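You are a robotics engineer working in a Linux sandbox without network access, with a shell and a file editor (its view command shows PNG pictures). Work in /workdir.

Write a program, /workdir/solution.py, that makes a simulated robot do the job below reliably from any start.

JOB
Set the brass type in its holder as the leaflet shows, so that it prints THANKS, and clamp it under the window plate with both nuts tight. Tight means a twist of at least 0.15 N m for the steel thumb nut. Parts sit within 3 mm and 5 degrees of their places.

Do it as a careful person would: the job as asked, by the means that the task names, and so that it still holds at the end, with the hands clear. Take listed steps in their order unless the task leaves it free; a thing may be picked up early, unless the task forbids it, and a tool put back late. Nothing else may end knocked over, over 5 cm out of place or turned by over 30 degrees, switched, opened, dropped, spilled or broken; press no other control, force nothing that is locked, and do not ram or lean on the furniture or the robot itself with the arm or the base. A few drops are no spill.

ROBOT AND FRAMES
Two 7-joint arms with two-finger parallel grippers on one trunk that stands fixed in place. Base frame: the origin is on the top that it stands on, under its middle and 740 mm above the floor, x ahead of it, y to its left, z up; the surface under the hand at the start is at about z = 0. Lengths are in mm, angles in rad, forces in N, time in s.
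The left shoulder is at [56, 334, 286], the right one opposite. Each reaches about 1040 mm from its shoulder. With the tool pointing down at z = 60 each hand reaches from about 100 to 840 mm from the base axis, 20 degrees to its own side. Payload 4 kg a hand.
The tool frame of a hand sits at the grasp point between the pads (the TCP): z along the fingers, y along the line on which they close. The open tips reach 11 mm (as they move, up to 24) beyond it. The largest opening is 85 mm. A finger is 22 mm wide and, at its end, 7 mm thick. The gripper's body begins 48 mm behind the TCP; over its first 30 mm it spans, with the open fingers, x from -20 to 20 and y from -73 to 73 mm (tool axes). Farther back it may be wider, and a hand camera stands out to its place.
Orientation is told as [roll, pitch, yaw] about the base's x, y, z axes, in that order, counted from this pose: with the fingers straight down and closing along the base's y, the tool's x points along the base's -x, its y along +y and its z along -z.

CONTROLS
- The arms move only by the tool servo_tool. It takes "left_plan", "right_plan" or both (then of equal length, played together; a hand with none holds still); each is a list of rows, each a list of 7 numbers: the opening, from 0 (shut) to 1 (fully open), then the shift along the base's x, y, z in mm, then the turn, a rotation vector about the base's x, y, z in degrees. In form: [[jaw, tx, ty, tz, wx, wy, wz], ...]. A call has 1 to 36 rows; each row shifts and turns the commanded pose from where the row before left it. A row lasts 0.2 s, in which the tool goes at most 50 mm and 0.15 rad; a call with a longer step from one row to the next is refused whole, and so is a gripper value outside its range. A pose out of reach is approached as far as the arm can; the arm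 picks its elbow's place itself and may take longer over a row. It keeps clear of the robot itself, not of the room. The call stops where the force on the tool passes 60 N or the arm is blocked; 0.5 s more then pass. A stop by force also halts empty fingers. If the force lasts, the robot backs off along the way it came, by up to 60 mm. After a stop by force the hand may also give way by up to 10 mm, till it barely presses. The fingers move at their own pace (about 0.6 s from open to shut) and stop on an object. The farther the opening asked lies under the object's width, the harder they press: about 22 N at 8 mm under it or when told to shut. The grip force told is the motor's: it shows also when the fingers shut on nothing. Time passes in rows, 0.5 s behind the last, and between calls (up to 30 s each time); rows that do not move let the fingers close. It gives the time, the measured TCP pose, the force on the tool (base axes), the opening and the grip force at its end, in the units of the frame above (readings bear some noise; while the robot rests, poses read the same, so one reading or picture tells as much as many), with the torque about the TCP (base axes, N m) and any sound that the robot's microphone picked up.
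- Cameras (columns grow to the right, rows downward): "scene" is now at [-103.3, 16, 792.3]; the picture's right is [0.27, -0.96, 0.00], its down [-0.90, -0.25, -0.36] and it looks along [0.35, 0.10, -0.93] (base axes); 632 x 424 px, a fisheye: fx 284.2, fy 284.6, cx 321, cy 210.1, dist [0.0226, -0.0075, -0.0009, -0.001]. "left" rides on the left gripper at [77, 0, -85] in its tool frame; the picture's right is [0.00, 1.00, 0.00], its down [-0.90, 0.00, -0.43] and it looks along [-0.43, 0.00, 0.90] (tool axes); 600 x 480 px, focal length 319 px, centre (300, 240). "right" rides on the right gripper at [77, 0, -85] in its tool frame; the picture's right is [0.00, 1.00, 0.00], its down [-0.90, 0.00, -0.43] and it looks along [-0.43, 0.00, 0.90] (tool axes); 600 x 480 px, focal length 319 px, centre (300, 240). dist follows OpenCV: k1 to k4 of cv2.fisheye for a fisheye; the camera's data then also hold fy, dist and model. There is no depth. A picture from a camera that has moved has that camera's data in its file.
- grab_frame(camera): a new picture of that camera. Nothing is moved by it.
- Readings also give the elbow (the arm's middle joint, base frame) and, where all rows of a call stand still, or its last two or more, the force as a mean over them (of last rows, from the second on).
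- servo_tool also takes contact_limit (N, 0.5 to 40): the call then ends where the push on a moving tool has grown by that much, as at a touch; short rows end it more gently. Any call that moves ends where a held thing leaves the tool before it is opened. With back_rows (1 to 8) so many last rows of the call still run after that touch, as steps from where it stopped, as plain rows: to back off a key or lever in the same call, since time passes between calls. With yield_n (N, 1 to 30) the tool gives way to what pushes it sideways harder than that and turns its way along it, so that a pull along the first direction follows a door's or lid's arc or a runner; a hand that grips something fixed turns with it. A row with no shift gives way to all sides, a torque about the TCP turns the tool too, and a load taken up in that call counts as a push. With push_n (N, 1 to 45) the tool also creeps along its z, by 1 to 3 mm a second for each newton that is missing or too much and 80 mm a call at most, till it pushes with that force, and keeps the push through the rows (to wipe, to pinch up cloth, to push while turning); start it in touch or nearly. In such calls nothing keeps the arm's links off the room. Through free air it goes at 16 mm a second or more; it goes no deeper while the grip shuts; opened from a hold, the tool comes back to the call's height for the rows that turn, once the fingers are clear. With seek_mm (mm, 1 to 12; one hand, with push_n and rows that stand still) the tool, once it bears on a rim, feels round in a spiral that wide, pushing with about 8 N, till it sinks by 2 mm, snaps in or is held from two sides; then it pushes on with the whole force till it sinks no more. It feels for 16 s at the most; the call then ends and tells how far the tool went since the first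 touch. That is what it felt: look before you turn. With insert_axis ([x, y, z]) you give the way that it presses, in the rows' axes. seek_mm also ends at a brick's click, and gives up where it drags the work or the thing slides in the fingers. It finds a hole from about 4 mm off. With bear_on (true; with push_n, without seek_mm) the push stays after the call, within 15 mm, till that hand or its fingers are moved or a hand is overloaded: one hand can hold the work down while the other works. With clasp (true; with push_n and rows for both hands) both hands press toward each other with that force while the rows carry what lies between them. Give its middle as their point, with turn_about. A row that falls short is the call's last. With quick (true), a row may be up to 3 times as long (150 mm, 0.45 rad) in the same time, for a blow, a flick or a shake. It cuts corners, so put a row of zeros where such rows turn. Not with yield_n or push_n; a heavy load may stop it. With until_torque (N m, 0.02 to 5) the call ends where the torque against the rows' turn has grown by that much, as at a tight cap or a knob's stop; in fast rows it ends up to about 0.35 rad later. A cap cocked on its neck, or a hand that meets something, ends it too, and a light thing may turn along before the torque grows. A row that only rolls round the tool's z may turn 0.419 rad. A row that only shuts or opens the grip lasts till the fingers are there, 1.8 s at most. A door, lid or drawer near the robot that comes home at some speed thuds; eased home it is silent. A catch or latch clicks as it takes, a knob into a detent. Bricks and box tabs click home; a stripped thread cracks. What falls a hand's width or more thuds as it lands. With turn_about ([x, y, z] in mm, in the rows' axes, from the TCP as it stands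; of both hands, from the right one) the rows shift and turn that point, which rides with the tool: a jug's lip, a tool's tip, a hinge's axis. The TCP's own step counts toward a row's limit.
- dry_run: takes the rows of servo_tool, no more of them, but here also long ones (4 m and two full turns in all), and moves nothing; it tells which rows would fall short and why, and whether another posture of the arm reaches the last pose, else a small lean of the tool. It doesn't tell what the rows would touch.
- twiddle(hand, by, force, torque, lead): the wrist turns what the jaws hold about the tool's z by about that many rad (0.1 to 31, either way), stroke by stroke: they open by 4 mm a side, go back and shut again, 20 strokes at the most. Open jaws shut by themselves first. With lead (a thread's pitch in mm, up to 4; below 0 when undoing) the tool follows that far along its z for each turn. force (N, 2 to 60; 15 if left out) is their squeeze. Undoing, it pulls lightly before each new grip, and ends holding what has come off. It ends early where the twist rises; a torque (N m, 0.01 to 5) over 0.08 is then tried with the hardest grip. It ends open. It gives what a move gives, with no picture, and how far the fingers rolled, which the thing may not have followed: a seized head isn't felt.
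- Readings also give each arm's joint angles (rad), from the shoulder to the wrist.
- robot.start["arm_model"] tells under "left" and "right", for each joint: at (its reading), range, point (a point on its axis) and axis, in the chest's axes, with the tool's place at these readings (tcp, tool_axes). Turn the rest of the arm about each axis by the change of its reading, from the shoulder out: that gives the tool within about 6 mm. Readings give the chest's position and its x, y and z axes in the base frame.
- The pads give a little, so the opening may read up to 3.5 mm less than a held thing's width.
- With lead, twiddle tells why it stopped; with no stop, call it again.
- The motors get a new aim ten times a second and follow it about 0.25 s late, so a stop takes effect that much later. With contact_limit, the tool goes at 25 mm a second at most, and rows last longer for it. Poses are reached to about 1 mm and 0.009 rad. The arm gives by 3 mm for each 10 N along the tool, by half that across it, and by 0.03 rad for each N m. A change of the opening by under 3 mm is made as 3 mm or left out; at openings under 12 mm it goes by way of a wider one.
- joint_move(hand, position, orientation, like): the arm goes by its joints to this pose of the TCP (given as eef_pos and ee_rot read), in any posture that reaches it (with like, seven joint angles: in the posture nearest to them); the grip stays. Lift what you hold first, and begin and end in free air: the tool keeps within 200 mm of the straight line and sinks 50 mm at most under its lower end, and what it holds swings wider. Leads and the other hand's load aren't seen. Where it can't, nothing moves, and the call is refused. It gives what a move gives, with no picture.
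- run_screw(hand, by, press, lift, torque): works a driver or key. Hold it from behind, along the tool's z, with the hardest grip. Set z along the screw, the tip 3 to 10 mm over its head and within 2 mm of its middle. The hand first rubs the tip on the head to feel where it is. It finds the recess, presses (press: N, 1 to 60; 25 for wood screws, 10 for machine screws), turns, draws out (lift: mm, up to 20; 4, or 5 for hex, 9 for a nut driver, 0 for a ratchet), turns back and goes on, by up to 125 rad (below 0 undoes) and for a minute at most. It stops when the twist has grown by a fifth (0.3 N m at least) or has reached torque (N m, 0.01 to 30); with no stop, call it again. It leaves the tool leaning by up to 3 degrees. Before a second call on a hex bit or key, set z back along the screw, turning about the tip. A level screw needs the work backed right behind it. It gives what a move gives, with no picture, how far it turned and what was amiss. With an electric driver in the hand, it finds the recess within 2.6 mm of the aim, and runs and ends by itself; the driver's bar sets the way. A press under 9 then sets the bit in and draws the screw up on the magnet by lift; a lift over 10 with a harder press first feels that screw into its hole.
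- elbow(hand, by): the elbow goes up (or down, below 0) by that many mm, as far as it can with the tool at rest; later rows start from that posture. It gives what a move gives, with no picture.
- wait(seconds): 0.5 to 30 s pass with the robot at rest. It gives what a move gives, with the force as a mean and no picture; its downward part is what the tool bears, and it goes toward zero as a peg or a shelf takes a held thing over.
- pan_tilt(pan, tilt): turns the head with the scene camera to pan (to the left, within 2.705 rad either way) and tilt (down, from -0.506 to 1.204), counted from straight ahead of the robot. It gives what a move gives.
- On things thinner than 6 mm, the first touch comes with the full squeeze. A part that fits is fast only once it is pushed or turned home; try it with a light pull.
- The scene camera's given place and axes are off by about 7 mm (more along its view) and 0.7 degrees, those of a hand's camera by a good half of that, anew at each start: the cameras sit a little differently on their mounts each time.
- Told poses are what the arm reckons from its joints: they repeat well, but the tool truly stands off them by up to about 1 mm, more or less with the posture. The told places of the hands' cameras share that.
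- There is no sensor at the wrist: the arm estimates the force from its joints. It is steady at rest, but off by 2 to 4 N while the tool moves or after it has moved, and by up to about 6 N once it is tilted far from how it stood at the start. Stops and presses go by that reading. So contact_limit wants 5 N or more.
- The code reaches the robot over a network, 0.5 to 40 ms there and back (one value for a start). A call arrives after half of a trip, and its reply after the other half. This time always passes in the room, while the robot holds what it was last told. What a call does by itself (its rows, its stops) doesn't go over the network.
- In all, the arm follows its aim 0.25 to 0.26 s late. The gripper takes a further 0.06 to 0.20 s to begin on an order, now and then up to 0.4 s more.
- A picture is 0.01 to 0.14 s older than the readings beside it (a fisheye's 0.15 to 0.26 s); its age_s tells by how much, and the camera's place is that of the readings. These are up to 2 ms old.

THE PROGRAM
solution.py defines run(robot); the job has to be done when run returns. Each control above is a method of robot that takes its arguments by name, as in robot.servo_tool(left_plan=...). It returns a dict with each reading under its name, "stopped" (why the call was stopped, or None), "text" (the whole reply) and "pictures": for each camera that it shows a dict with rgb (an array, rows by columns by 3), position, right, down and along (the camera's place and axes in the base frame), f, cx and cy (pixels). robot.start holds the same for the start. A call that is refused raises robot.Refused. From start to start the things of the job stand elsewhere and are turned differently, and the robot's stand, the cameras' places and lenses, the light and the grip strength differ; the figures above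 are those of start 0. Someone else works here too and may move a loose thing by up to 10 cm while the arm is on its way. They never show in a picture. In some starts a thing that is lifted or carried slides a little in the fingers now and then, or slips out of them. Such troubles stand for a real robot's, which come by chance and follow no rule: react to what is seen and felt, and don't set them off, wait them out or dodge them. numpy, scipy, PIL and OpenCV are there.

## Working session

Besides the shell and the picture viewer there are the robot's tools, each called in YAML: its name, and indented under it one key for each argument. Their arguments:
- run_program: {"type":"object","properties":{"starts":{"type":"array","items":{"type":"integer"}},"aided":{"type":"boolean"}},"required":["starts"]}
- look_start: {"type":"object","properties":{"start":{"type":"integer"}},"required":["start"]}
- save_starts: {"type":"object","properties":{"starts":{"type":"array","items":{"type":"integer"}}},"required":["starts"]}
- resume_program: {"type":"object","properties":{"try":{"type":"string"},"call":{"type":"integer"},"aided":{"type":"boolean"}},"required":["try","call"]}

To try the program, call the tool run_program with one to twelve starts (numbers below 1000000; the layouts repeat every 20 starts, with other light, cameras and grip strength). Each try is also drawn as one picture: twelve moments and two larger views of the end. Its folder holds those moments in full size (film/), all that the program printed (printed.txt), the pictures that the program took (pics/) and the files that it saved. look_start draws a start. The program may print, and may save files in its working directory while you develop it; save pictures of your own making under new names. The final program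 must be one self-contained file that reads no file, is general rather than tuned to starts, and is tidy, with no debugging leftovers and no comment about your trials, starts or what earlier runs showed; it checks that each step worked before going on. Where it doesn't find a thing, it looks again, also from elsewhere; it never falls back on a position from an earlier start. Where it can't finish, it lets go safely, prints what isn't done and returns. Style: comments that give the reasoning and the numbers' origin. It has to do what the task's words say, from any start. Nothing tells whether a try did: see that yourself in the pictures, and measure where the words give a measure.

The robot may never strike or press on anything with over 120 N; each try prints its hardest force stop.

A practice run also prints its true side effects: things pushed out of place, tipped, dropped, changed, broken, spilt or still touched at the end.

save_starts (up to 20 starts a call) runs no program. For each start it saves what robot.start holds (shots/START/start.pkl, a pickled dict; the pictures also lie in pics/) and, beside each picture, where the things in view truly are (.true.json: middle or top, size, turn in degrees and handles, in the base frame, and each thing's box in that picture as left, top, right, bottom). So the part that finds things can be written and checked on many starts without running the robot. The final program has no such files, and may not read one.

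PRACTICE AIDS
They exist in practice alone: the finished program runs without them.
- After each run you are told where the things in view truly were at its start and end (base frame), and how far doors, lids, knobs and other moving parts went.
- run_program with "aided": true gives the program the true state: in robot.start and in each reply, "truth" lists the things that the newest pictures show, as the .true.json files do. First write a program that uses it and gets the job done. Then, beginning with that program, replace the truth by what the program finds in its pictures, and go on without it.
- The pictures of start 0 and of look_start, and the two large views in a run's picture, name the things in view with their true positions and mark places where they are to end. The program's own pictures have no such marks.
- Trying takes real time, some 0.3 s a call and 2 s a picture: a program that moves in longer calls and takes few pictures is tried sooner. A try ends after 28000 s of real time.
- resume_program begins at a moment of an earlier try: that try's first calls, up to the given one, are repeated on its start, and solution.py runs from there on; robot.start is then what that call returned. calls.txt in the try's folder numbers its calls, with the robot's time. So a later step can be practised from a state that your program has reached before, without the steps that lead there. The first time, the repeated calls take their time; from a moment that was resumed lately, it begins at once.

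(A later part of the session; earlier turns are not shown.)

View /workdir/w/a.png

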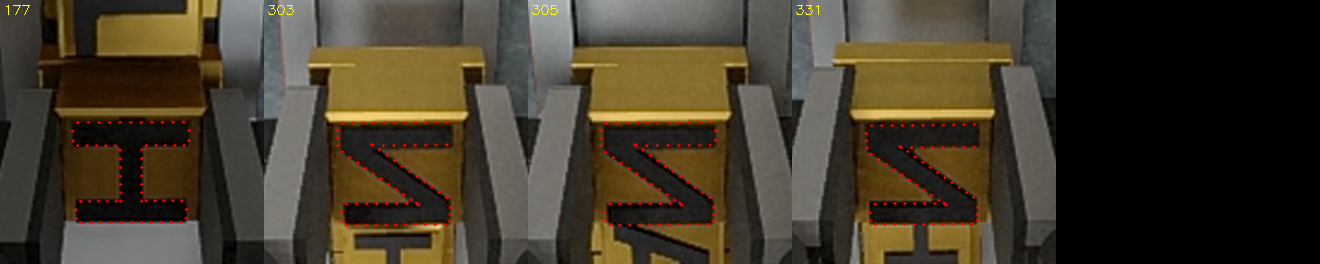

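```bash
cd /workdir; ls; ls dev runs; wc -l dev/p*.py; cat build.sh; cat dev/p0_head.py dev/p1_parts.py
```

```text
__pycache__
build.sh
dev
pics
runs
shots
solution.py
start0
w
dev:
base.py
collect.py
crop.py
ed.py
exp1.py
exp_base.py
geo.py
lay.py
lib.py
m1.py
m2.py
m3.py
m4.py
m5.py
m6.py
m7.py
m8.py
m9.py
mont.py
p0_head.py
p1_parts.py
p2_kin.py
p3_fit.py
p4_find.py
p5_recognise.py
p6_hand.py
p7_bench.py
p8_job.py
t1.py
t2.py
t3.py
t4.py
t5.py
t6.py
t7.py
zlog.py

runs:
002_start0
003_start0
004_start0
005_start15
006_start18
006_start8
007_start18
007_start8
008_start0
008_start11
008_start13
008_start14
008_start16
008_start19
008_start3
008_start6
009_start0
010_start1
011_start1
011_start2
  123 dev/p0_head.py
  157 dev/p1_parts.py
   40 dev/p2_kin.py
  167 dev/p3_fit.py
  116 dev/p4_find.py
  113 dev/p5_recognise.py
  257 dev/p6_hand.py
  213 dev/p7_bench.py
  296 dev/p8_job.py
 1482 total
#!/bin/sh
cd /workdir; cat dev/p[0-9]_*.py > solution.py
[ "$1" = final ] || cat dev/zlog.py >> solution.py
python3 -m py_compile solution.py
"""Sets the brass type for THANKS in its holder and clamps it under the window plate.

Lengths are in mm, angles in degrees unless a name says otherwise, and poses are 4 x 4 matrices in the base frame.
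"""
import collections
import functools
import itertools

import cv2
import numpy as np
from scipy.spatial.transform import Rotation


class Trouble(Exception):
    """A step has not worked out; the job goes on from a fresh look. stray is a part whose place is now in doubt."""

    def __init__(self, what, stray=None):
        super().__init__(what)
        self.stray = stray


# ---------------------------------------------------------------- geometry

DOWN = np.diag([-1.0, 1.0, -1.0, 1.0])  # the tool's axes at zero roll, pitch and yaw


def shift(x=0.0, y=0.0, z=0.0):
    pose = np.eye(4)
    pose[:3, 3] = x, y, z
    return pose


def turn(x=0.0, y=0.0, z=0.0):
    """The pose that turns by this rotation vector."""
    pose = np.eye(4)
    pose[:3, :3] = cv2.Rodrigues(np.radians(np.array([x, y, z], float)))[0]
    return pose


def pose_of(position, axes):
    """The pose with these x, y and z axes, which may have been rounded."""
    left, _, right = np.linalg.svd(np.transpose(axes))
    pose = shift(*position)
    pose[:3, :3] = left @ right
    return pose


def inverse(pose):
    return np.linalg.inv(pose)


def carry(pose, points):
    return np.asarray(points, float) @ pose[:3, :3].T + pose[:3, 3]


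def rotation_vector(matrix):
    return np.degrees(Rotation.from_matrix(matrix[:3, :3]).as_rotvec())


def offset(origin, pose):
    """Shift and turn from one pose to another, in the first one's axes."""
    relative = inverse(origin) @ pose
    return np.r_[relative[:3, 3], rotation_vector(relative)]


def moved(pose, step):
    """The opposite of offset."""
    return pose @ shift(*step[:3]) @ turn(*step[3:])


def unit(vectors):
    return vectors / np.maximum(np.linalg.norm(vectors, axis=-1, keepdims=True), 1e-9)


def tilt(pose):
    """The angle between a pose's z and straight up."""
    return np.degrees(np.arccos(np.clip(pose[2, 2], -1, 1)))


def heading(pose):
    """The turn about the vertical that is left once the pose is stood upright the shortest way."""
    return np.degrees(np.arctan2(pose[1, 0] - pose[0, 1], pose[0, 0] + pose[1, 1]))


def levelled(pose, z):
    return shift(*pose[:2, 3], z) @ turn(z=heading(pose))


def gap(first, second):
    """The distance between two poses, seen from above."""
    return np.linalg.norm(first[:2, 3] - second[:2, 3])


def box(x, y, z):
    """A box as its lowest and its highest corner; a single number is a size about zero."""
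    return np.sort([np.array([-.5, .5]) * span if np.isscalar(span) else span for span in (x, y, z)], axis=1).T


def corners(extent):
    return np.array(list(itertools.product(*extent.T)))


def skin(extent, spacing):
    """Points all over the faces of a box."""
    axes = [np.linspace(low, high, int(np.ceil((high - low) / spacing)) + 1) for low, high in extent.T]
    grid = np.stack(np.meshgrid(*axes), -1).reshape(-1, 3)
    return grid[np.isclose(grid[:, None], extent).any((1, 2))]


def box_distance(extent, points):
    """How far points lie outside a box; below zero inside it."""
    beyond = np.maximum(extent[0] - points, points - extent[1])
    return np.linalg.norm(np.maximum(beyond, 0), axis=-1) + np.minimum(beyond.max(-1), 0)


def box_hides(extent, eye, points):
    """Which of the lines from the eye to these points pass through a box."""
    rays = points - eye
    reach = (extent[:, None] - eye) / np.where(abs(rays) < 1e-9, 1e-9, rays)
    enter, leave = reach.min(0).max(1), reach.max(0).min(1)
    return (enter < leave) & (enter < 1) & (leave > 0)




# ---------------------------------------------------------------- the parts
# Their sizes were measured by fitting edges in close pictures from several sides. Each part has its own axes,
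# with z up. A type's and a nut's origin is its middle; that of the others is the middle of the top face.

WORD = "THANKS"
BOARD_TOP = 8.0  # above the table
HOLDER_HEIGHT = 17.0
HOLDER_TOP = BOARD_TOP + HOLDER_HEIGHT
POCKET_LENGTH, POCKET_WIDTH, POCKET_DEPTH = 127.7, 31.2, 7.0
STUD_X, STUD_HEIGHT = 101.0, 15.0
PLATE_WIDTH, PLATE_THICKNESS = 52.0, 5.0
PLATE_REST = 23.0  # its top, while it lies on the two blocks of the board
TYPE_HEIGHT, BODY_WIDTH, FOOT_WIDTH, FOOT_HEIGHT = 22.0, 22.0, 30.0, 7.0  # the glyph stands 1 mm higher
NUT_WIDTH, NUT_HEIGHT = 22.0, 10.0
PITCH = 1.0  # of the M6 thread
LEAFLET_LEAN = 28.0  # back from the vertical

# Each type's thickness along x, and its mirrored glyph: the outline, then any hole. Y and L are spares.
HALF_S = np.array([(-6.7, 5.5), (-4.2, 3.3), (-2.6, 4.7), (0.0, 5.2), (2.6, 4.7), (3.9, 3.4), (2.4, 2.0), (-2.5, 1.4),
                   (-5.7, 0.1), (-7.2, -2.4), (-7.1, -4.7), (-5.8, -6.7), (-3.0, -8.2), (0.0, -8.5), (3.0, -8.1),
                   (5.2, -7.0)])
TYPES = {
    "T": (19.8, [(-8.3, 8.5), (-8.3, 5.2), (-1.6, 5.2), (-1.6, -8.5), (1.6, -8.5), (1.6, 5.2), (8.3, 5.2), (8.3, 8.5)]),
    "H": (21.0, [(-8.9, 8.5), (-8.9, -8.5), (-5.5, -8.5), (-5.5, -1.6), (5.5, -1.6), (5.5, -8.5), (8.9, -8.5),
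                 (8.9, 8.5), (5.5, 8.5), (5.5, 1.6), (-5.5, 1.6), (-5.5, 8.5)]),
    "A": (23.2, [(-10.0, -8.5), (-6.4, -8.5), (-4.8, -5.4), (4.8, -5.4), (6.4, -8.5), (10.0, -8.5), (2.3, 8.5),
                 (-2.3, 8.5)], [(-3.4, -2.1), (0.0, 5.4), (3.4, -2.1)]),
    "N": (21.7, [(-9.3, -8.5), (-5.3, -8.5), (5.9, 4.1), (5.9, -8.5), (9.3, -8.5), (9.3, 8.5), (5.3, 8.5), (-5.9, -4.1),
                 (-5.9, 8.5), (-9.3, 8.5)]),
    "K": (20.4, [(8.6, -8.5), (8.6, 8.5), (5.3, 8.5), (5.3, 0.6), (-3.8, 8.5), (-8.7, 8.5), (-0.4, 1.2), (-8.6, -8.5),
                 (-4.2, -8.5), (2.1, -0.9), (5.3, -3.7), (5.3, -8.5)]),
    "S": (17.6, np.r_[HALF_S, -HALF_S]),
    "Y": (21.6, [(-9.3, 8.5), (-1.7, -1.4), (-1.7, -8.5), (1.7, -8.5), (1.7, -1.4), (9.3, 8.5), (5.0, 8.5), (0.0, 1.9),
                 (-5.0, 8.5)]),
    "L": (16.6, [(6.7, 8.5), (3.4, 8.5), (3.4, -5.2), (-6.7, -5.2), (-6.7, -8.5), (6.7, -8.5)]),
}


class Shape:
    """Boxes that a part fills, rounded off by a radius, and the points of its edges (see line)."""

    def __init__(self, solids, edges=(), radius=0.0):
        self.solids, self.radius = solids, radius
        self.corners = np.concatenate([corners(solid) for solid in solids])
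        self.edges = np.reshape(list(itertools.chain(*edges)), (-1, 3, 3))


class Thing:
    """A shape at a pose. A type is named by its letter, or "type" while its glyph has not been read."""

    def __init__(self, name, pose, shape=None):
        self.name, self.pose, self.shape = name, pose, shape or SHAPES[name]

    @property
    def position(self):
        return self.pose[:3, 3]

    def corners(self):
        return carry(self.pose, self.shape.corners)

    def distance(self, points):
        local = carry(inverse(self.pose), points)
        return np.min([box_distance(solid, local) for solid in self.shape.solids], axis=0) - self.shape.radius

    def touches(self, points, margin):
        """Whether any point comes within the margin. A box round the whole thing rules most of them out first."""
        ends, room = self.corners(), margin + self.shape.radius
        for axis in (2, 0, 1):
            points = points[(points[:, axis] < ends[:, axis].max() + room)
                            & (points[:, axis] > ends[:, axis].min() - room)]
        return len(points) > 0 and self.distance(points).min() < margin

    def hides(self, eye, points):
        """Which points it hides from an eye. Its boxes shrink a hair, so that their own edges show."""
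        back = inverse(self.pose)
        eye, points = carry(back, eye), carry(back, points)
        growth = np.array([[-1], [1]]) * (self.shape.radius - 0.1)
        return np.any([box_hides(solid + growth, eye, points) for solid in self.shape.solids], axis=0)


def line(start, end, spacing, facing=(0, 0, 0)):
    """Points along an edge, each with its direction and the side from which it shows (zero for any side)."""
    along = np.subtract(end, start)
    count = max(1, round(np.linalg.norm(along) / spacing))
    return [[start + along * (index + 0.5) / count, unit(along), facing] for index in range(count)]


def loop(outline, spacing, side=0):
    """A closed edge. A level, anticlockwise one may show from outside (side 1) or from inside (-1) alone."""
    return [point for start, end in zip(outline, np.roll(outline, -1, axis=0))
            for point in line(start, end, spacing, side * np.cross(end - start, (0, 0, 1)))]


def prism(outline, depth, spacing):
    ridges = [point for start in outline for point in line(start, start + depth, spacing)]
    return loop(outline, spacing) + loop(outline + depth, spacing) + ridges


def level(points, z):
    return np.c_[points, np.full(len(points), z)]


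def rectangle(length, width):
    return level([(-1, -1), (1, -1), (1, 1), (-1, 1)], 0) * (length / 2, width / 2, 0)


def circle(x, z, radius, count, facing=(0, 0, 0), outward=0):
    angles = np.arange(count) * 2 * np.pi / count
    return [[(x, 0, z) + radius * spoke, np.cross((0, 0, 1), spoke), facing + outward * spoke]
            for spoke in level(np.c_[np.cos(angles), np.sin(angles)], 0)]


def framed(outer, inner, height):
    """The four boxes round an opening."""
    (length, width), (inner_length, inner_width) = np.divide(outer, 2), np.divide(inner, 2)
    return [solid for side in (-1, 1) for solid in (box((side * inner_length, side * length), 2 * width, (-height, 0)),
                                                    box(2 * length, (side * inner_width, side * width), (-height, 0)))]


def type_shape(thickness, *glyph):
    """A body on a wider foot. The black glyph's outline is its lower edge on the near side, else its upper one."""
    top, shoulder = TYPE_HEIGHT / 2, FOOT_HEIGHT - TYPE_HEIGHT / 2
    half = [(FOOT_WIDTH / 2, -top), (FOOT_WIDTH / 2, shoulder), (BODY_WIDTH / 2, shoulder), (BODY_WIDTH / 2, top)]
    profile = np.array([(-thickness / 2, side * y, z) for side in (1, -1) for y, z in half[::side]])
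    edges = [prism(profile, (thickness, 0, 0), 3)]
    edges += [loop(level(outline, z), 2.5, side) for outline in glyph for z, side in ((top, 1), (top + 1, -1))]
    return Shape([box(thickness, BODY_WIDTH, TYPE_HEIGHT), box(thickness, FOOT_WIDTH, (-top, shoulder))], edges)


def holder_shape():
    outer, pocket = (236, 46), (POCKET_LENGTH, POCKET_WIDTH)
    solids = framed(outer, pocket, HOLDER_HEIGHT) + [box(*pocket, (-HOLDER_HEIGHT, -POCKET_DEPTH))]
    solids += [box((x - 3, x + 3), 6, (0, STUD_HEIGHT)) for x in (-STUD_X, STUD_X)]
    return Shape(solids, [loop(rectangle(*outer), 5), prism(rectangle(*pocket), (0, 0, -POCKET_DEPTH), 5)])


def plate_shape():
    outer, window = (232, PLATE_WIDTH), (129, 24)
    edges = [prism(rectangle(*size), (0, 0, -PLATE_THICKNESS), 5) for size in (outer, window)]
    return Shape(framed(outer, window, PLATE_THICKNESS), edges + [circle(x, 0, 3.3, 8) for x in (-STUD_X, STUD_X)])


def nut_shape():
    """The upper face's rim and hole, and the near half of the lower rim."""
    top = NUT_HEIGHT / 2
    edges = [circle(0, top, 10.9, 28, facing=(0, 0, 1)), circle(0, top, 3.1, 12, facing=(0, 0, 1)),
             circle(0, -top, 10.9, 20, outward=1)]
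    return Shape([box(20, 9, NUT_HEIGHT), box(9, 20, NUT_HEIGHT), box(15.5, 15.5, NUT_HEIGHT)], edges)


SHAPES = {letter: type_shape(*sizes) for letter, sizes in TYPES.items()}
SHAPES.update(type=type_shape(20.5), holder=holder_shape(), plate=plate_shape(), nut=nut_shape(),
              blocks=Shape([box((x - 6, x + 6), 38, (-15, -PLATE_THICKNESS)) for x in (-78, 78)]),
              lump=Shape([box(0, 0, 0)], radius=18),  # brass that has not been made out
              board=Shape([box(700, 300, (-BOARD_TOP, 0))], [loop(rectangle(700, 300), 15)]))
```

```bash
cd /workdir; cat dev/p2_kin.py dev/p3_fit.py
```

```text
class Arm:
    """An arm's kinematics, from the model in robot.start."""

    def __init__(self, model, chest):
        self.zero = np.array(model["at"])
        self.limits = np.array(model["range"])
        self.points = carry(chest, model["point"])
        self.axes = unit(np.array(model["axis"]) @ chest[:3, :3].T)
        self.tool = chest @ pose_of(model["tcp"], model["tool_axes"])

    def forward(self, angles):
        """The tool's pose, and a point and an axis of each joint."""
        pose, points, axes = np.eye(4), [], []
        for point, axis, angle in zip(self.points, self.axes, np.degrees(angles - self.zero)):
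            points.append(carry(pose, point))
            axes.append(pose[:3, :3] @ axis)
            pose = pose @ shift(*point) @ turn(*axis * angle) @ shift(*-point)
        return pose @ self.tool, np.array(points), np.array(axes)

    def posture(self, pose):
        """Joint angles that reach a pose with the elbow straight up (third joint at zero), or None."""
        angles = np.radians([0.0, 20, 0, 110, 0, 50, 0])  # bent, with the tool down: its joints sum to 180
        for joint, column in ((0, 3), (6, 1)):  # first swing the arm towards the pose, then roll the tool
            tool, points, axes = self.forward(angles)
            have, want = (p[:2, column] - points[0, :2] * (column == 3) for p in (tool, pose))
            angles[joint] = np.sign(axes[joint, 2]) * np.arctan2(have[0] * want[1] - have[1] * want[0], have @ want)
        free = [0, 1, 3, 4, 5, 6]
        for _ in range(40):
            tool, points, axes = self.forward(angles)
            error = np.r_[(pose - tool)[:3, 3] / 300, np.radians(rotation_vector(pose @ inverse(tool)))]
            if np.linalg.norm(error) < 1e-3:
                angles = (angles + np.pi) % (2 * np.pi) - np.pi
                spare = np.minimum(angles - self.limits[:, 0], self.limits[:, 1] - angles)
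                return angles if spare.min() > 0.06 else None
            jacobian = np.c_[np.cross(axes, tool[:3, 3] - points) / 300, axes][free].T
            step = np.linalg.solve(jacobian.T @ jacobian + 1e-3 * np.eye(6), jacobian.T @ error)
            angles[free] += step / max(1, abs(step).max() / 0.5)
        return None




# ---------------------------------------------------------------- pictures and fitting

def finger_reach(opening):
    """How far the tips stand beyond the TCP: the fingers swing on 57 mm links (fitted to touches on the board)."""
    return np.sqrt(57.0 ** 2 - (opening / 2 - 4.9) ** 2) - 32.3


def finger_boxes(opening):
    """Pad, backing and linkage of both fingers, in the tool's axes, as outlined in the hand camera's picture."""
    half, tip = opening / 2, finger_reach(opening)
    return [solid for side in (-1, 1) for solid in (
        box(22, (side * half, side * (half + 7.5)), (tip - 37.5, tip)),
        box(16, (side * half, side * (half + 13.5)), (tip - 45, tip - 6)),
        box(40, (side * (half - 1), side * min(half + 50, 73)), (-100, tip - 39)))]


class Camera:
    """What has been learned about a hand's camera."""

    def __init__(self):
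        self.mount = np.eye(4)  # from where it is said to be to where it is
        self.bias = np.eye(4)  # from the base frame as its arm reckons it to the one that both arms share
        self.felt = np.zeros(2, np.float32)  # the tint of the board's felt, which takes out the colour cast


class View:
    """A picture from a hand's camera."""

    def __init__(self, picture, camera, tool, opening):
        self.camera = camera
        self.image = picture["rgb"].astype(np.float32)
        self.told = pose_of(picture["position"], [picture["right"], picture["down"], picture["along"]])
        self.focal = picture["f"]
        self.centre = np.array([picture["cx"], picture["cy"]]) - 0.5  # pixels are counted from their middles here
        self.free = np.zeros(self.image.shape[:2], bool)
        self.free[4:440, 4:-4] = True  # the palm covers the rows below
        self.free &= ~self.silhouette(tool, finger_boxes(opening), 0.5)

    @property
    def pose(self):
        return self.camera.bias @ self.told @ self.camera.mount

    @property
    def eye(self):
        return self.pose[:3, 3]

    def project(self, points):
        local = carry(inverse(self.pose), points)
        return self.centre + self.focal * local[..., :2] / np.maximum(local[..., 2:], 1.0)

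    def shows(self, pixels):
        """Which pixels lie in the picture and clear of the hand."""
        columns, rows = np.moveaxis(np.clip(pixels.round(), 0, np.array(self.free.shape[::-1]) - 1).astype(int), -1, 0)
        return self.free[rows, columns]

    def silhouette(self, pose, solids, margin=0.0):
        """The pixels that these boxes cover."""
        mask = np.zeros(self.free.shape, np.uint8)
        for solid in solids:
            pixels = self.project(carry(pose, corners(solid + [[-margin], [margin]])))
            cv2.fillConvexPoly(mask, cv2.convexHull((16 * pixels).astype(np.int32)), 1, shift=4)
        return mask > 0

    def beside(self, things, margin):
        """The pixels that show none of these things."""
        return ~np.any([~self.free] + [self.silhouette(one.pose, one.shape.solids, margin) for one in things], axis=0)

    def tint(self):
        """Log of red and of blue over green, less the felt's: shade and exposure drop out of it."""
        logs = np.log(cv2.GaussianBlur(self.image, (0, 0), 0.7) + 4)
        return logs[..., ::2] - logs[..., 1:2] - self.camera.felt

    def brass(self):
        """Brass lacks blue (tint -1 or less; the table's is -0.16) but not red. Its glints are a pale yellow."""
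        red, blue = np.moveaxis(self.tint(), -1, 0)
        glint = (self.image[..., :2].min(-1) > 225) & (blue < -0.25)
        return (blue < -0.65) & (red > 0) | glint


def sample(image, pixels, method=cv2.INTER_LINEAR):
    return cv2.remap(image, pixels.astype(np.float32), None, method, borderMode=cv2.BORDER_REPLICATE)


def sight(thing, view, others=()):
    """The edge points that a view shows: where they are on the thing and in the picture, and their normals there."""
    points, tangents, facings = np.moveaxis(thing.shape.edges, 1, 0)
    eye, world = view.eye, carry(thing.pose, points)
    pixels = view.project(world)
    seen = view.shows(pixels) & (np.sum((carry(inverse(thing.pose), eye) - points) * facings, axis=1) >= 0)
    for body in (thing, *others):
        seen[seen] = ~body.hides(eye, world[seen])
    points, pixels = points[seen], pixels[seen]
    along = unit(view.project(carry(thing.pose, points + 0.1 * tangents[seen])) - pixels)
    return points, pixels, along[:, ::-1] * (1, -1)


def distinct(pixels, normals):
    """Which edge points have no other edge running within 2.5 pixels of them; such pairs blur into one."""
    apart = pixels[:, None] - pixels
    across = abs(np.sum(apart * normals[:, None], axis=-1))
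    near = np.sum(apart ** 2, axis=-1) < 7 ** 2
    return ~(near & (across > 0.8) & (across < 2.5) & (abs(normals @ normals.T) > 0.97)).any(1)


def find_edges(view, pixels, normals, reach):
    """The strongest colour step along each normal, the nearer the better: its distance in pixels and its height."""
    steps = np.arange(-reach - 1, reach + 1.01, 0.5)
    lines = pixels[:, None] + steps[:, None] * normals[:, None]
    aside = (normals[:, ::-1] * (1, -1))[:, None]
    profile = sum(sample(view.image, lines + shift_by * aside, cv2.INTER_CUBIC) for shift_by in (-1.3, 0, 1.3)) / 3
    slope, steps = np.linalg.norm(profile[:, 2:] - profile[:, :-2], axis=-1), steps[1:-1]
    before, here, after = slope[:, :-2], slope[:, 1:-1], slope[:, 2:]
    peaks = np.where((here >= before) & (here > after), here, 0)
    best = np.arange(len(pixels)), np.argmax(np.sqrt(peaks) * np.exp(-0.5 * (steps[1:-1] / reach) ** 2), axis=1)
    vertex = 0.25 * (before - after)[best] / np.minimum((before - 2 * here + after)[best], -1e-6)
    return steps[1:-1][best[1]] + vertex, peaks[best]


def fit(things, views, spread, reaches=(6, 4, 3, 2, 2), others=(), riders=(), calibrate=False):
    """Moves things till their edges lie on those in the views; with calibrate, also the camera on its mount.

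    spread tells how far they may be off, along and about their own axes; reaches, how many pixels are searched in
    each round. Riders move as one with a single thing and add their edges to it. Returns for each thing the share
    of its edge points in view that were met within a pixel.
    """
    camera = views[0].camera
    priors = [thing.pose for thing in things] + [camera.mount]
    mount_spread = np.array([5, 5, 8, 0.6, 0.6, 0.6]) * (1 if calibrate else 1e-5)  # a good half of 7 mm and 0.7 deg
    stiffness = np.r_[np.tile(spread, len(things)), mount_spread] ** -2.0
    for reach in reaches:
        rows, misses, owners = [np.zeros((0, len(stiffness)))], [[]], [[]]
        for (index, thing), rider, view in itertools.product(enumerate(things), (None, *riders), views):
            member = rider or thing
            points, pixels, normals = sight(member, view, [body for body in others if body is not member])
            keep = distinct(pixels, normals)
            if not keep.any():
                continue
            points, pixels, normals = carry(inverse(thing.pose) @ member.pose, points[keep]), pixels[keep], normals[keep]
            miss, height = find_edges(view, pixels, normals, reach)
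            relative = inverse(view.pose) @ thing.pose
            local = carry(relative, points)
            slope = np.c_[normals, -np.sum(normals * local[:, :2], axis=1) / local[:, 2]] * view.focal / local[:, 2:]
            pull = slope @ relative[:3, :3]
            row = np.zeros((len(points), len(stiffness)))
            row[:, 6 * index:6 * index + 6] = np.c_[pull, np.radians(np.cross(points, pull))]
            row[:, -6:] = -np.c_[slope, np.radians(np.cross(local, slope))]
            rows.append(row)
            misses.append(np.where(height > 3, miss, 1e3))  # a lower step is just grain
            owners.append(np.full(len(points), index))
        rows, misses, owners = np.concatenate(rows), np.concatenate(misses), np.concatenate(owners)
        poses = [thing.pose for thing in things] + [camera.mount]
        drift, step = np.concatenate(list(map(offset, priors, poses))), np.zeros(len(stiffness))
        for width in (0.6, 0.4, 0.25, 0.25):  # ever less heed is paid to the points that stay off
            weights = (reach / 2) ** -2 / (1 + ((misses - rows @ step) / (width * reach)) ** 2)
            step = np.linalg.solve(rows.T @ (rows * weights[:, None]) + np.diag(stiffness),
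                                   rows.T @ (weights * misses) - stiffness * drift)
        for thing, change in zip(things, step.reshape(-1, 6)):
            thing.pose = moved(thing.pose, change)
        for rider in riders:
            rider.pose = things[0].pose @ inverse(poses[0]) @ rider.pose
        if calibrate:
            camera.mount = moved(camera.mount, step[-6:])
    met = abs(misses - rows @ step) < 1
    return [np.sum(met & (owners == index)) / max(20, np.sum(owners == index)) for index in range(len(things))]
```

```bash
cd /workdir; cat dev/p4_find.py dev/p5_recognise.py
```

```text
# ---------------------------------------------------------------- finding things

CELL = 2.0
GRID = np.mgrid[-60:620:CELL, -520:520:CELL].transpose(1, 2, 0)  # the part of the table that the hands can work on
TEAL, STEEL = (-0.62, -0.08), (0.10, -0.03)  # the tints of the plate and the holder (see View.tint)


def likeness(tint, wanted, tolerance):
    return np.exp(-np.sum((cv2.blur(tint, (3, 3)) - np.float32(wanted)) ** 2, axis=-1) / tolerance ** 2)


def blur(image, sigma):
    return cv2.GaussianBlur(image.astype(np.float32), (0, 0), sigma)


class Survey:
    """Views from high up, laid over one another on the table's grid. They tell roughly where things are."""

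    def __init__(self, views, blockers):
        self.views, self.seen = views, []
        points = self.points(15).reshape(-1, 3)
        for view in views:
            seen = view.shows(view.project(points))
            for body in blockers:
                seen[seen] = ~body.hides(view.eye, points[seen])
            self.seen.append(seen.reshape(GRID.shape[:2]))

    @staticmethod
    def points(z):
        return np.dstack([GRID, np.full(GRID.shape[:2], z)])

    def flatten(self, view, image, z):
        return sample(image, view.project(self.points(z)))

    def mean(self, maps):
        return sum(one * seen for one, seen in zip(maps, self.seen)) / np.maximum(np.sum(self.seen, axis=0), 1)

    def balance(self):
        """Learns each camera's tint of the felt, which is the bluer of the two large areas, felt and table."""
        for camera in {view.camera for view in self.views}:
            tints = np.concatenate([self.flatten(view, view.tint(), 0)[seen]
                                    for view, seen in zip(self.views, self.seen) if view.camera is camera])
            warmth = tints[:, 0] - tints[:, 1]
            camera.felt += np.median(tints[warmth < np.percentile(warmth, (15, 80)).mean()], axis=0)

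    def rectangle(self, name, tint, tolerance, z):
        """The thing at the pose where its outline best parts its tint inside from other tints outside."""
        match = self.mean([self.flatten(view, likeness(view.tint(), tint, tolerance), z) for view in self.views])
        match = cv2.resize(match.astype(np.float32), None, fx=0.5, fy=0.5, interpolation=cv2.INTER_AREA)
        outline = box(*np.ptp(Thing(name, np.eye(4)).corners()[:, :2], axis=0), 1e3)
        span = int(outline[1, 0] / CELL / 2) + 25
        around = level(np.mgrid[-span:span + 1, -span:span + 1].reshape(2, -1).T * 2 * CELL, 0)
        best = -1.0, None
        for angle in np.arange(0, 180, 2.0):
            depth = box_distance(outline, carry(turn(z=-angle), around)).reshape(2 * span + 1, -1)
            inside, outside = (depth < 0) & (depth > -16), (depth >= 0) & (depth < 16)
            score = cv2.filter2D(match, -1, inside / inside.sum() - outside / outside.sum(),
                                 borderType=cv2.BORDER_CONSTANT)
            row, column = np.unravel_index(score.argmax(), score.shape)
            if score.max() > best[0]:
                best = score.max(), shift(*GRID[2 * row, 2 * column] + CELL / 2, z) @ turn(z=angle)
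        return Thing(name, best[1])

    def leaflet(self, board):
        """The leaflet's stand as a slab: of all slopes behind the board, the one on which the views agree best."""
        printed = level(np.mgrid[20:130:3.0, -200:200:3.0].reshape(2, -1).T, 0)
        prints = [blur(view.image[..., 1], 1) - blur(view.image[..., 1], 5) for view in self.views]

        def agreement(pose):
            pixels = [view.project(carry(pose, printed))[None] for view in self.views]
            values = np.array([sample(image, at) * view.shows(at) for view, image, at in zip(self.views, prints, pixels)])
            return np.sum(values.sum(0) ** 2) / max(np.sum(values ** 2), 1)

        edge = shift(board.corners()[:, 0].max(), board.position[1])
        slopes = [edge @ shift(x) @ turn(z=angle) @ turn(y=LEAFLET_LEAN - 90)
                  for x in np.arange(0, 100, 2.0) for angle in range(-6, 7, 2)]
        return Thing("leaflet", max(slopes, key=agreement), Shape([box((-300, 310), 1400, (-300, 0))]))

    def peaks(self, score, floor, z, known):
        """The places where a score peaks, best first, away from the things that are known."""
        points, found = self.points(z), []
        score = np.where(np.any(self.seen, axis=0), score, 0)
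        for thing in known:
            score[thing.distance(points) < 8] = 0
        while score.max() > floor and len(found) < 12:
            found.append(points[np.unravel_index(score.argmax(), score.shape)])
            score[np.linalg.norm(points - found[-1], axis=-1) < 24] = 0
        return found

    def brass_spots(self, parts, room):
        """The places of brass that none of these parts accounts for."""
        masks = [(view.brass & view.beside(parts, 2)).astype(np.float32) for view in self.views]
        brass = self.mean([self.flatten(view, mask, 18) for view, mask in zip(self.views, masks)])
        return self.peaks(blur(brass, 5 / CELL), 0.45, 18, room)

    def steel_spots(self, board, known):
        """Patches of a nut's size that differ from the felt or the table round them; steel may look dark or white."""
        points = self.points(0)
        beyond = box_distance(board.shape.solids[0] * (1, 1, 1e3), carry(inverse(board.pose), points))
        bare = np.min([thing.distance(self.points(13)) for thing in known], axis=0) > 8
        contrasts = []
        for view, seen in zip(self.views, self.seen):
            flat = self.flatten(view, np.dstack([np.log(view.image[..., 1] + 4) / 0.5, view.tint() / 0.2]), 13)
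            contrast = np.ones(beyond.shape)
            for side in (-1, 1):  # within 4 mm of the board's edge, either may show
                ground = (side * beyond > 4) & seen & bare
                usual = blur(flat * ground[..., None], 12) / (blur(ground, 12)[..., None] + 1e-6)
                contrast = np.where(side * beyond > -4, np.minimum(contrast, np.linalg.norm(flat - usual, axis=-1)),
                                    contrast)
            contrasts.append(contrast)
        contrast = blur(self.mean(contrasts) * bare, 4 / CELL)
        ring = [np.roll(contrast, (spoke[:2] / CELL).round().astype(int), (0, 1)) for spoke, _, _ in circle(0, 0, 22, 12)]
        trust = np.minimum(np.sum(self.seen, axis=0) / 2, 1)
        return self.peaks((contrast - np.percentile(ring, 85, axis=0)) * trust, 0.25, 13, known)


def attitudes(tilts, spins):
    """Turns that tip a part by each of these angles, to all sides in steps of about 20 degrees."""
    return [turn(z=side) @ turn(y=angle) @ turn(z=spin) for angle in tilts for spin in spins
            for side in np.linspace(0, 360, int(1 + 18 * np.sin(np.radians(angle))), endpoint=False)]


def grain(view):
    """The direction of the edges in a picture, as a doubled angle so that the sign of the contrast drops out."""
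    right, down = (cv2.Sobel(blur(view.image, 0.8), -1, *order, scale=1 / 8) for order in ((1, 0), (0, 1)))
    field = np.dstack([np.sum(right ** 2 - down ** 2, -1), np.sum(2 * right * down, -1)])
    return blur(field / (np.sum(right ** 2 + down ** 2, -1)[..., None] + 6.0 ** 2), 1.0)


def suggest(name, spot, turns, views, count):
    """The things near a spot whose edges best match the views, when each view may shift them by up to 26 pixels."""
    windows = [np.lib.stride_tricks.sliding_window_view(np.pad(grain(view), ((26, 26), (26, 26), (0, 0))), (53, 53),
                                                        (0, 1))[..., ::2, ::2] for view in views]
    shifts = np.mgrid[-26:27:2, -26:27:2][::-1].reshape(2, -1).T
    nearness = np.exp(-np.sum(shifts ** 2, axis=1) / 60 ** 2)
    ranked = []
    for attitude in turns:
        thing, score, planes, levels = Thing(name, shift(*spot) @ attitude), 0, [0.3 * np.eye(3)], [0.3 * spot]
        for view, window in zip(views, windows):
            _, pixels, normals = sight(thing, view)
            columns, rows = pixels.round().astype(int).T
            doubled = np.c_[normals[:, 0] ** 2 - normals[:, 1] ** 2, 2 * normals.prod(1)].astype(np.float32)
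            match = np.tensordot(doubled, window[rows, columns]).ravel() * nearness / (len(pixels) + 10)
            ray = view.pose[:3, :3] @ unit(np.r_[view.project(spot) + shifts[match.argmax()] - view.centre, view.focal])
            planes.append(4 * (np.eye(3) - np.outer(ray, ray)))
            levels.append(planes[-1] @ view.eye)
            score += match.max()
        thing.pose[:3, 3] = np.linalg.lstsq(np.concatenate(planes), np.concatenate(levels), rcond=None)[0]
        ranked.append((score, thing))
    return [thing for _, thing in sorted(ranked, key=lambda entry: -entry[0])[:count]]


def stencil(letter):
    """A type's top face in cells of 0.5 mm, rows along y: 0 on the glyph and 1 round it."""
    thickness, *glyph = TYPES[letter]
    size = np.array([round(thickness) - 2, BODY_WIDTH - 2])
    fine = np.ones((10 * size[::-1]).astype(int), np.float32)
    cv2.fillPoly(fine, [(10 * (outline + size / 2) - 0.5).round().astype(np.int32) for outline in glyph], 0)
    return blur(cv2.resize(fine, None, fx=0.2, fy=0.2, interpolation=cv2.INTER_AREA), 1)


STENCILS = {letter: stencil(letter) for letter in TYPES}


def read_glyph(thing, views):
    """The letter on a type, turned and shifted to suit its glyph, and how well that correlates (0 if out of sight)."""
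    face = np.dstack([*np.mgrid[-13.25:13.5:0.5, -13.25:13.5:0.5][::-1], np.full((54, 54), TYPE_HEIGHT / 2 + 0.5)])
    patch = np.zeros((54, 54), np.float32)
    for view in views:
        pixels = view.project(carry(thing.pose, face))
        facing = unit(view.eye - thing.position) @ thing.pose[:3, 2]
        if facing > 0.35 and view.shows(pixels[9:-9, 9:-9]).mean() > 0.9:
            red = sample(view.image[..., 0], pixels)
            patch += facing ** 2 * np.minimum(red / (np.percentile(red[9:-9, 9:-9], 75) + 1), 1.1)
    best = thing, 0.0
    for letter, quarter in itertools.product(TYPES, range(4)):
        match = cv2.matchTemplate(np.rot90(patch, quarter).copy(), STENCILS[letter], cv2.TM_CCOEFF_NORMED)
        if match.max() > best[1]:
            y, x = (np.unravel_index(match.argmax(), match.shape) - (np.array(match.shape) - 1) / 2) / 2
            best = Thing(letter, thing.pose @ turn(z=90 * quarter) @ shift(x, y)), match.max()
    return best


def cover(thing, views, others):
    """How well a type's outline, less its top face, and the brass near it cover each other in the views."""
    both = either = 0
    for view in views:
        outline, near, top = (view.silhouette(thing.pose, solids) for solids in (
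            thing.shape.solids, [box(34, 40, 34)], [box(19, 19, (11, 12))]))
        counted = near & (view.brass | ~top) & (outline | view.beside(others, 0)) & view.free
        both += np.sum(outline & view.brass & counted)
        either += np.sum((outline | view.brass) & counted)
    return both / max(either, 1)


def hollowness(nut, views):
    """How much darker a nut's hole is than its face, in the views that look onto that face."""
    ring = [(0, 0, NUT_HEIGHT / 2)] + [point for point, _, _ in circle(0, NUT_HEIGHT / 2, 7, 12)]
    shades = [sample(view.image[..., 1], view.project(carry(nut.pose, ring))[None])[0] + 5 for view in views
              if unit(view.eye - nut.position) @ nut.pose[:3, 2] > 0.25]
    return max([1 - shade[0] / np.percentile(shade[1:], 25) for shade in shades], default=0)


UPRIGHT = (3, 3, 3, 0.2, 0.2, 12)  # how far a suggestion may be off, if it stands level
ANYHOW = (3, 3, 3, 12, 12, 12)


def recognise(name, spot, views, others):
    """The type or nut at a spot, or None. Most stand upright, so that is tried first and wins a close call.

    Edges met and a second sign (brass covered, or a dark hole) count 1 each at best. A true pose makes about 1.7.
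    """
    spins, steepest = ((0,), 90) if name == "nut" else (range(0, 180, 15), 180)
    best, best_score = None, 1.25
    for tilts, spread, count, bonus in (((0,), UPRIGHT, 3, 0.1), (range(15, steepest + 1, 15), ANYHOW, 24, 0)):
        for thing in suggest(name, spot, attitudes(tilts, spins), views, count):
            fit([thing], views, spread, (8, 6, 4, 3), others)
            if name == "type":
                letter, match = read_glyph(thing, views)
                thing = letter if match > 0.75 else thing
            score = bonus + fit([thing], views, spread, (4, 3, 2, 2), others)[0]
            score += min(1.5 * hollowness(thing, views), 0.85) if name == "nut" else cover(thing, views, others)
            if score > best_score and (spread is UPRIGHT or tilt(thing.pose) > 10):  # leaning makes for 15 or more
                best, best_score = thing, score
        if best and best.name in TYPES and best_score > 1.6:
            break
    return best
```

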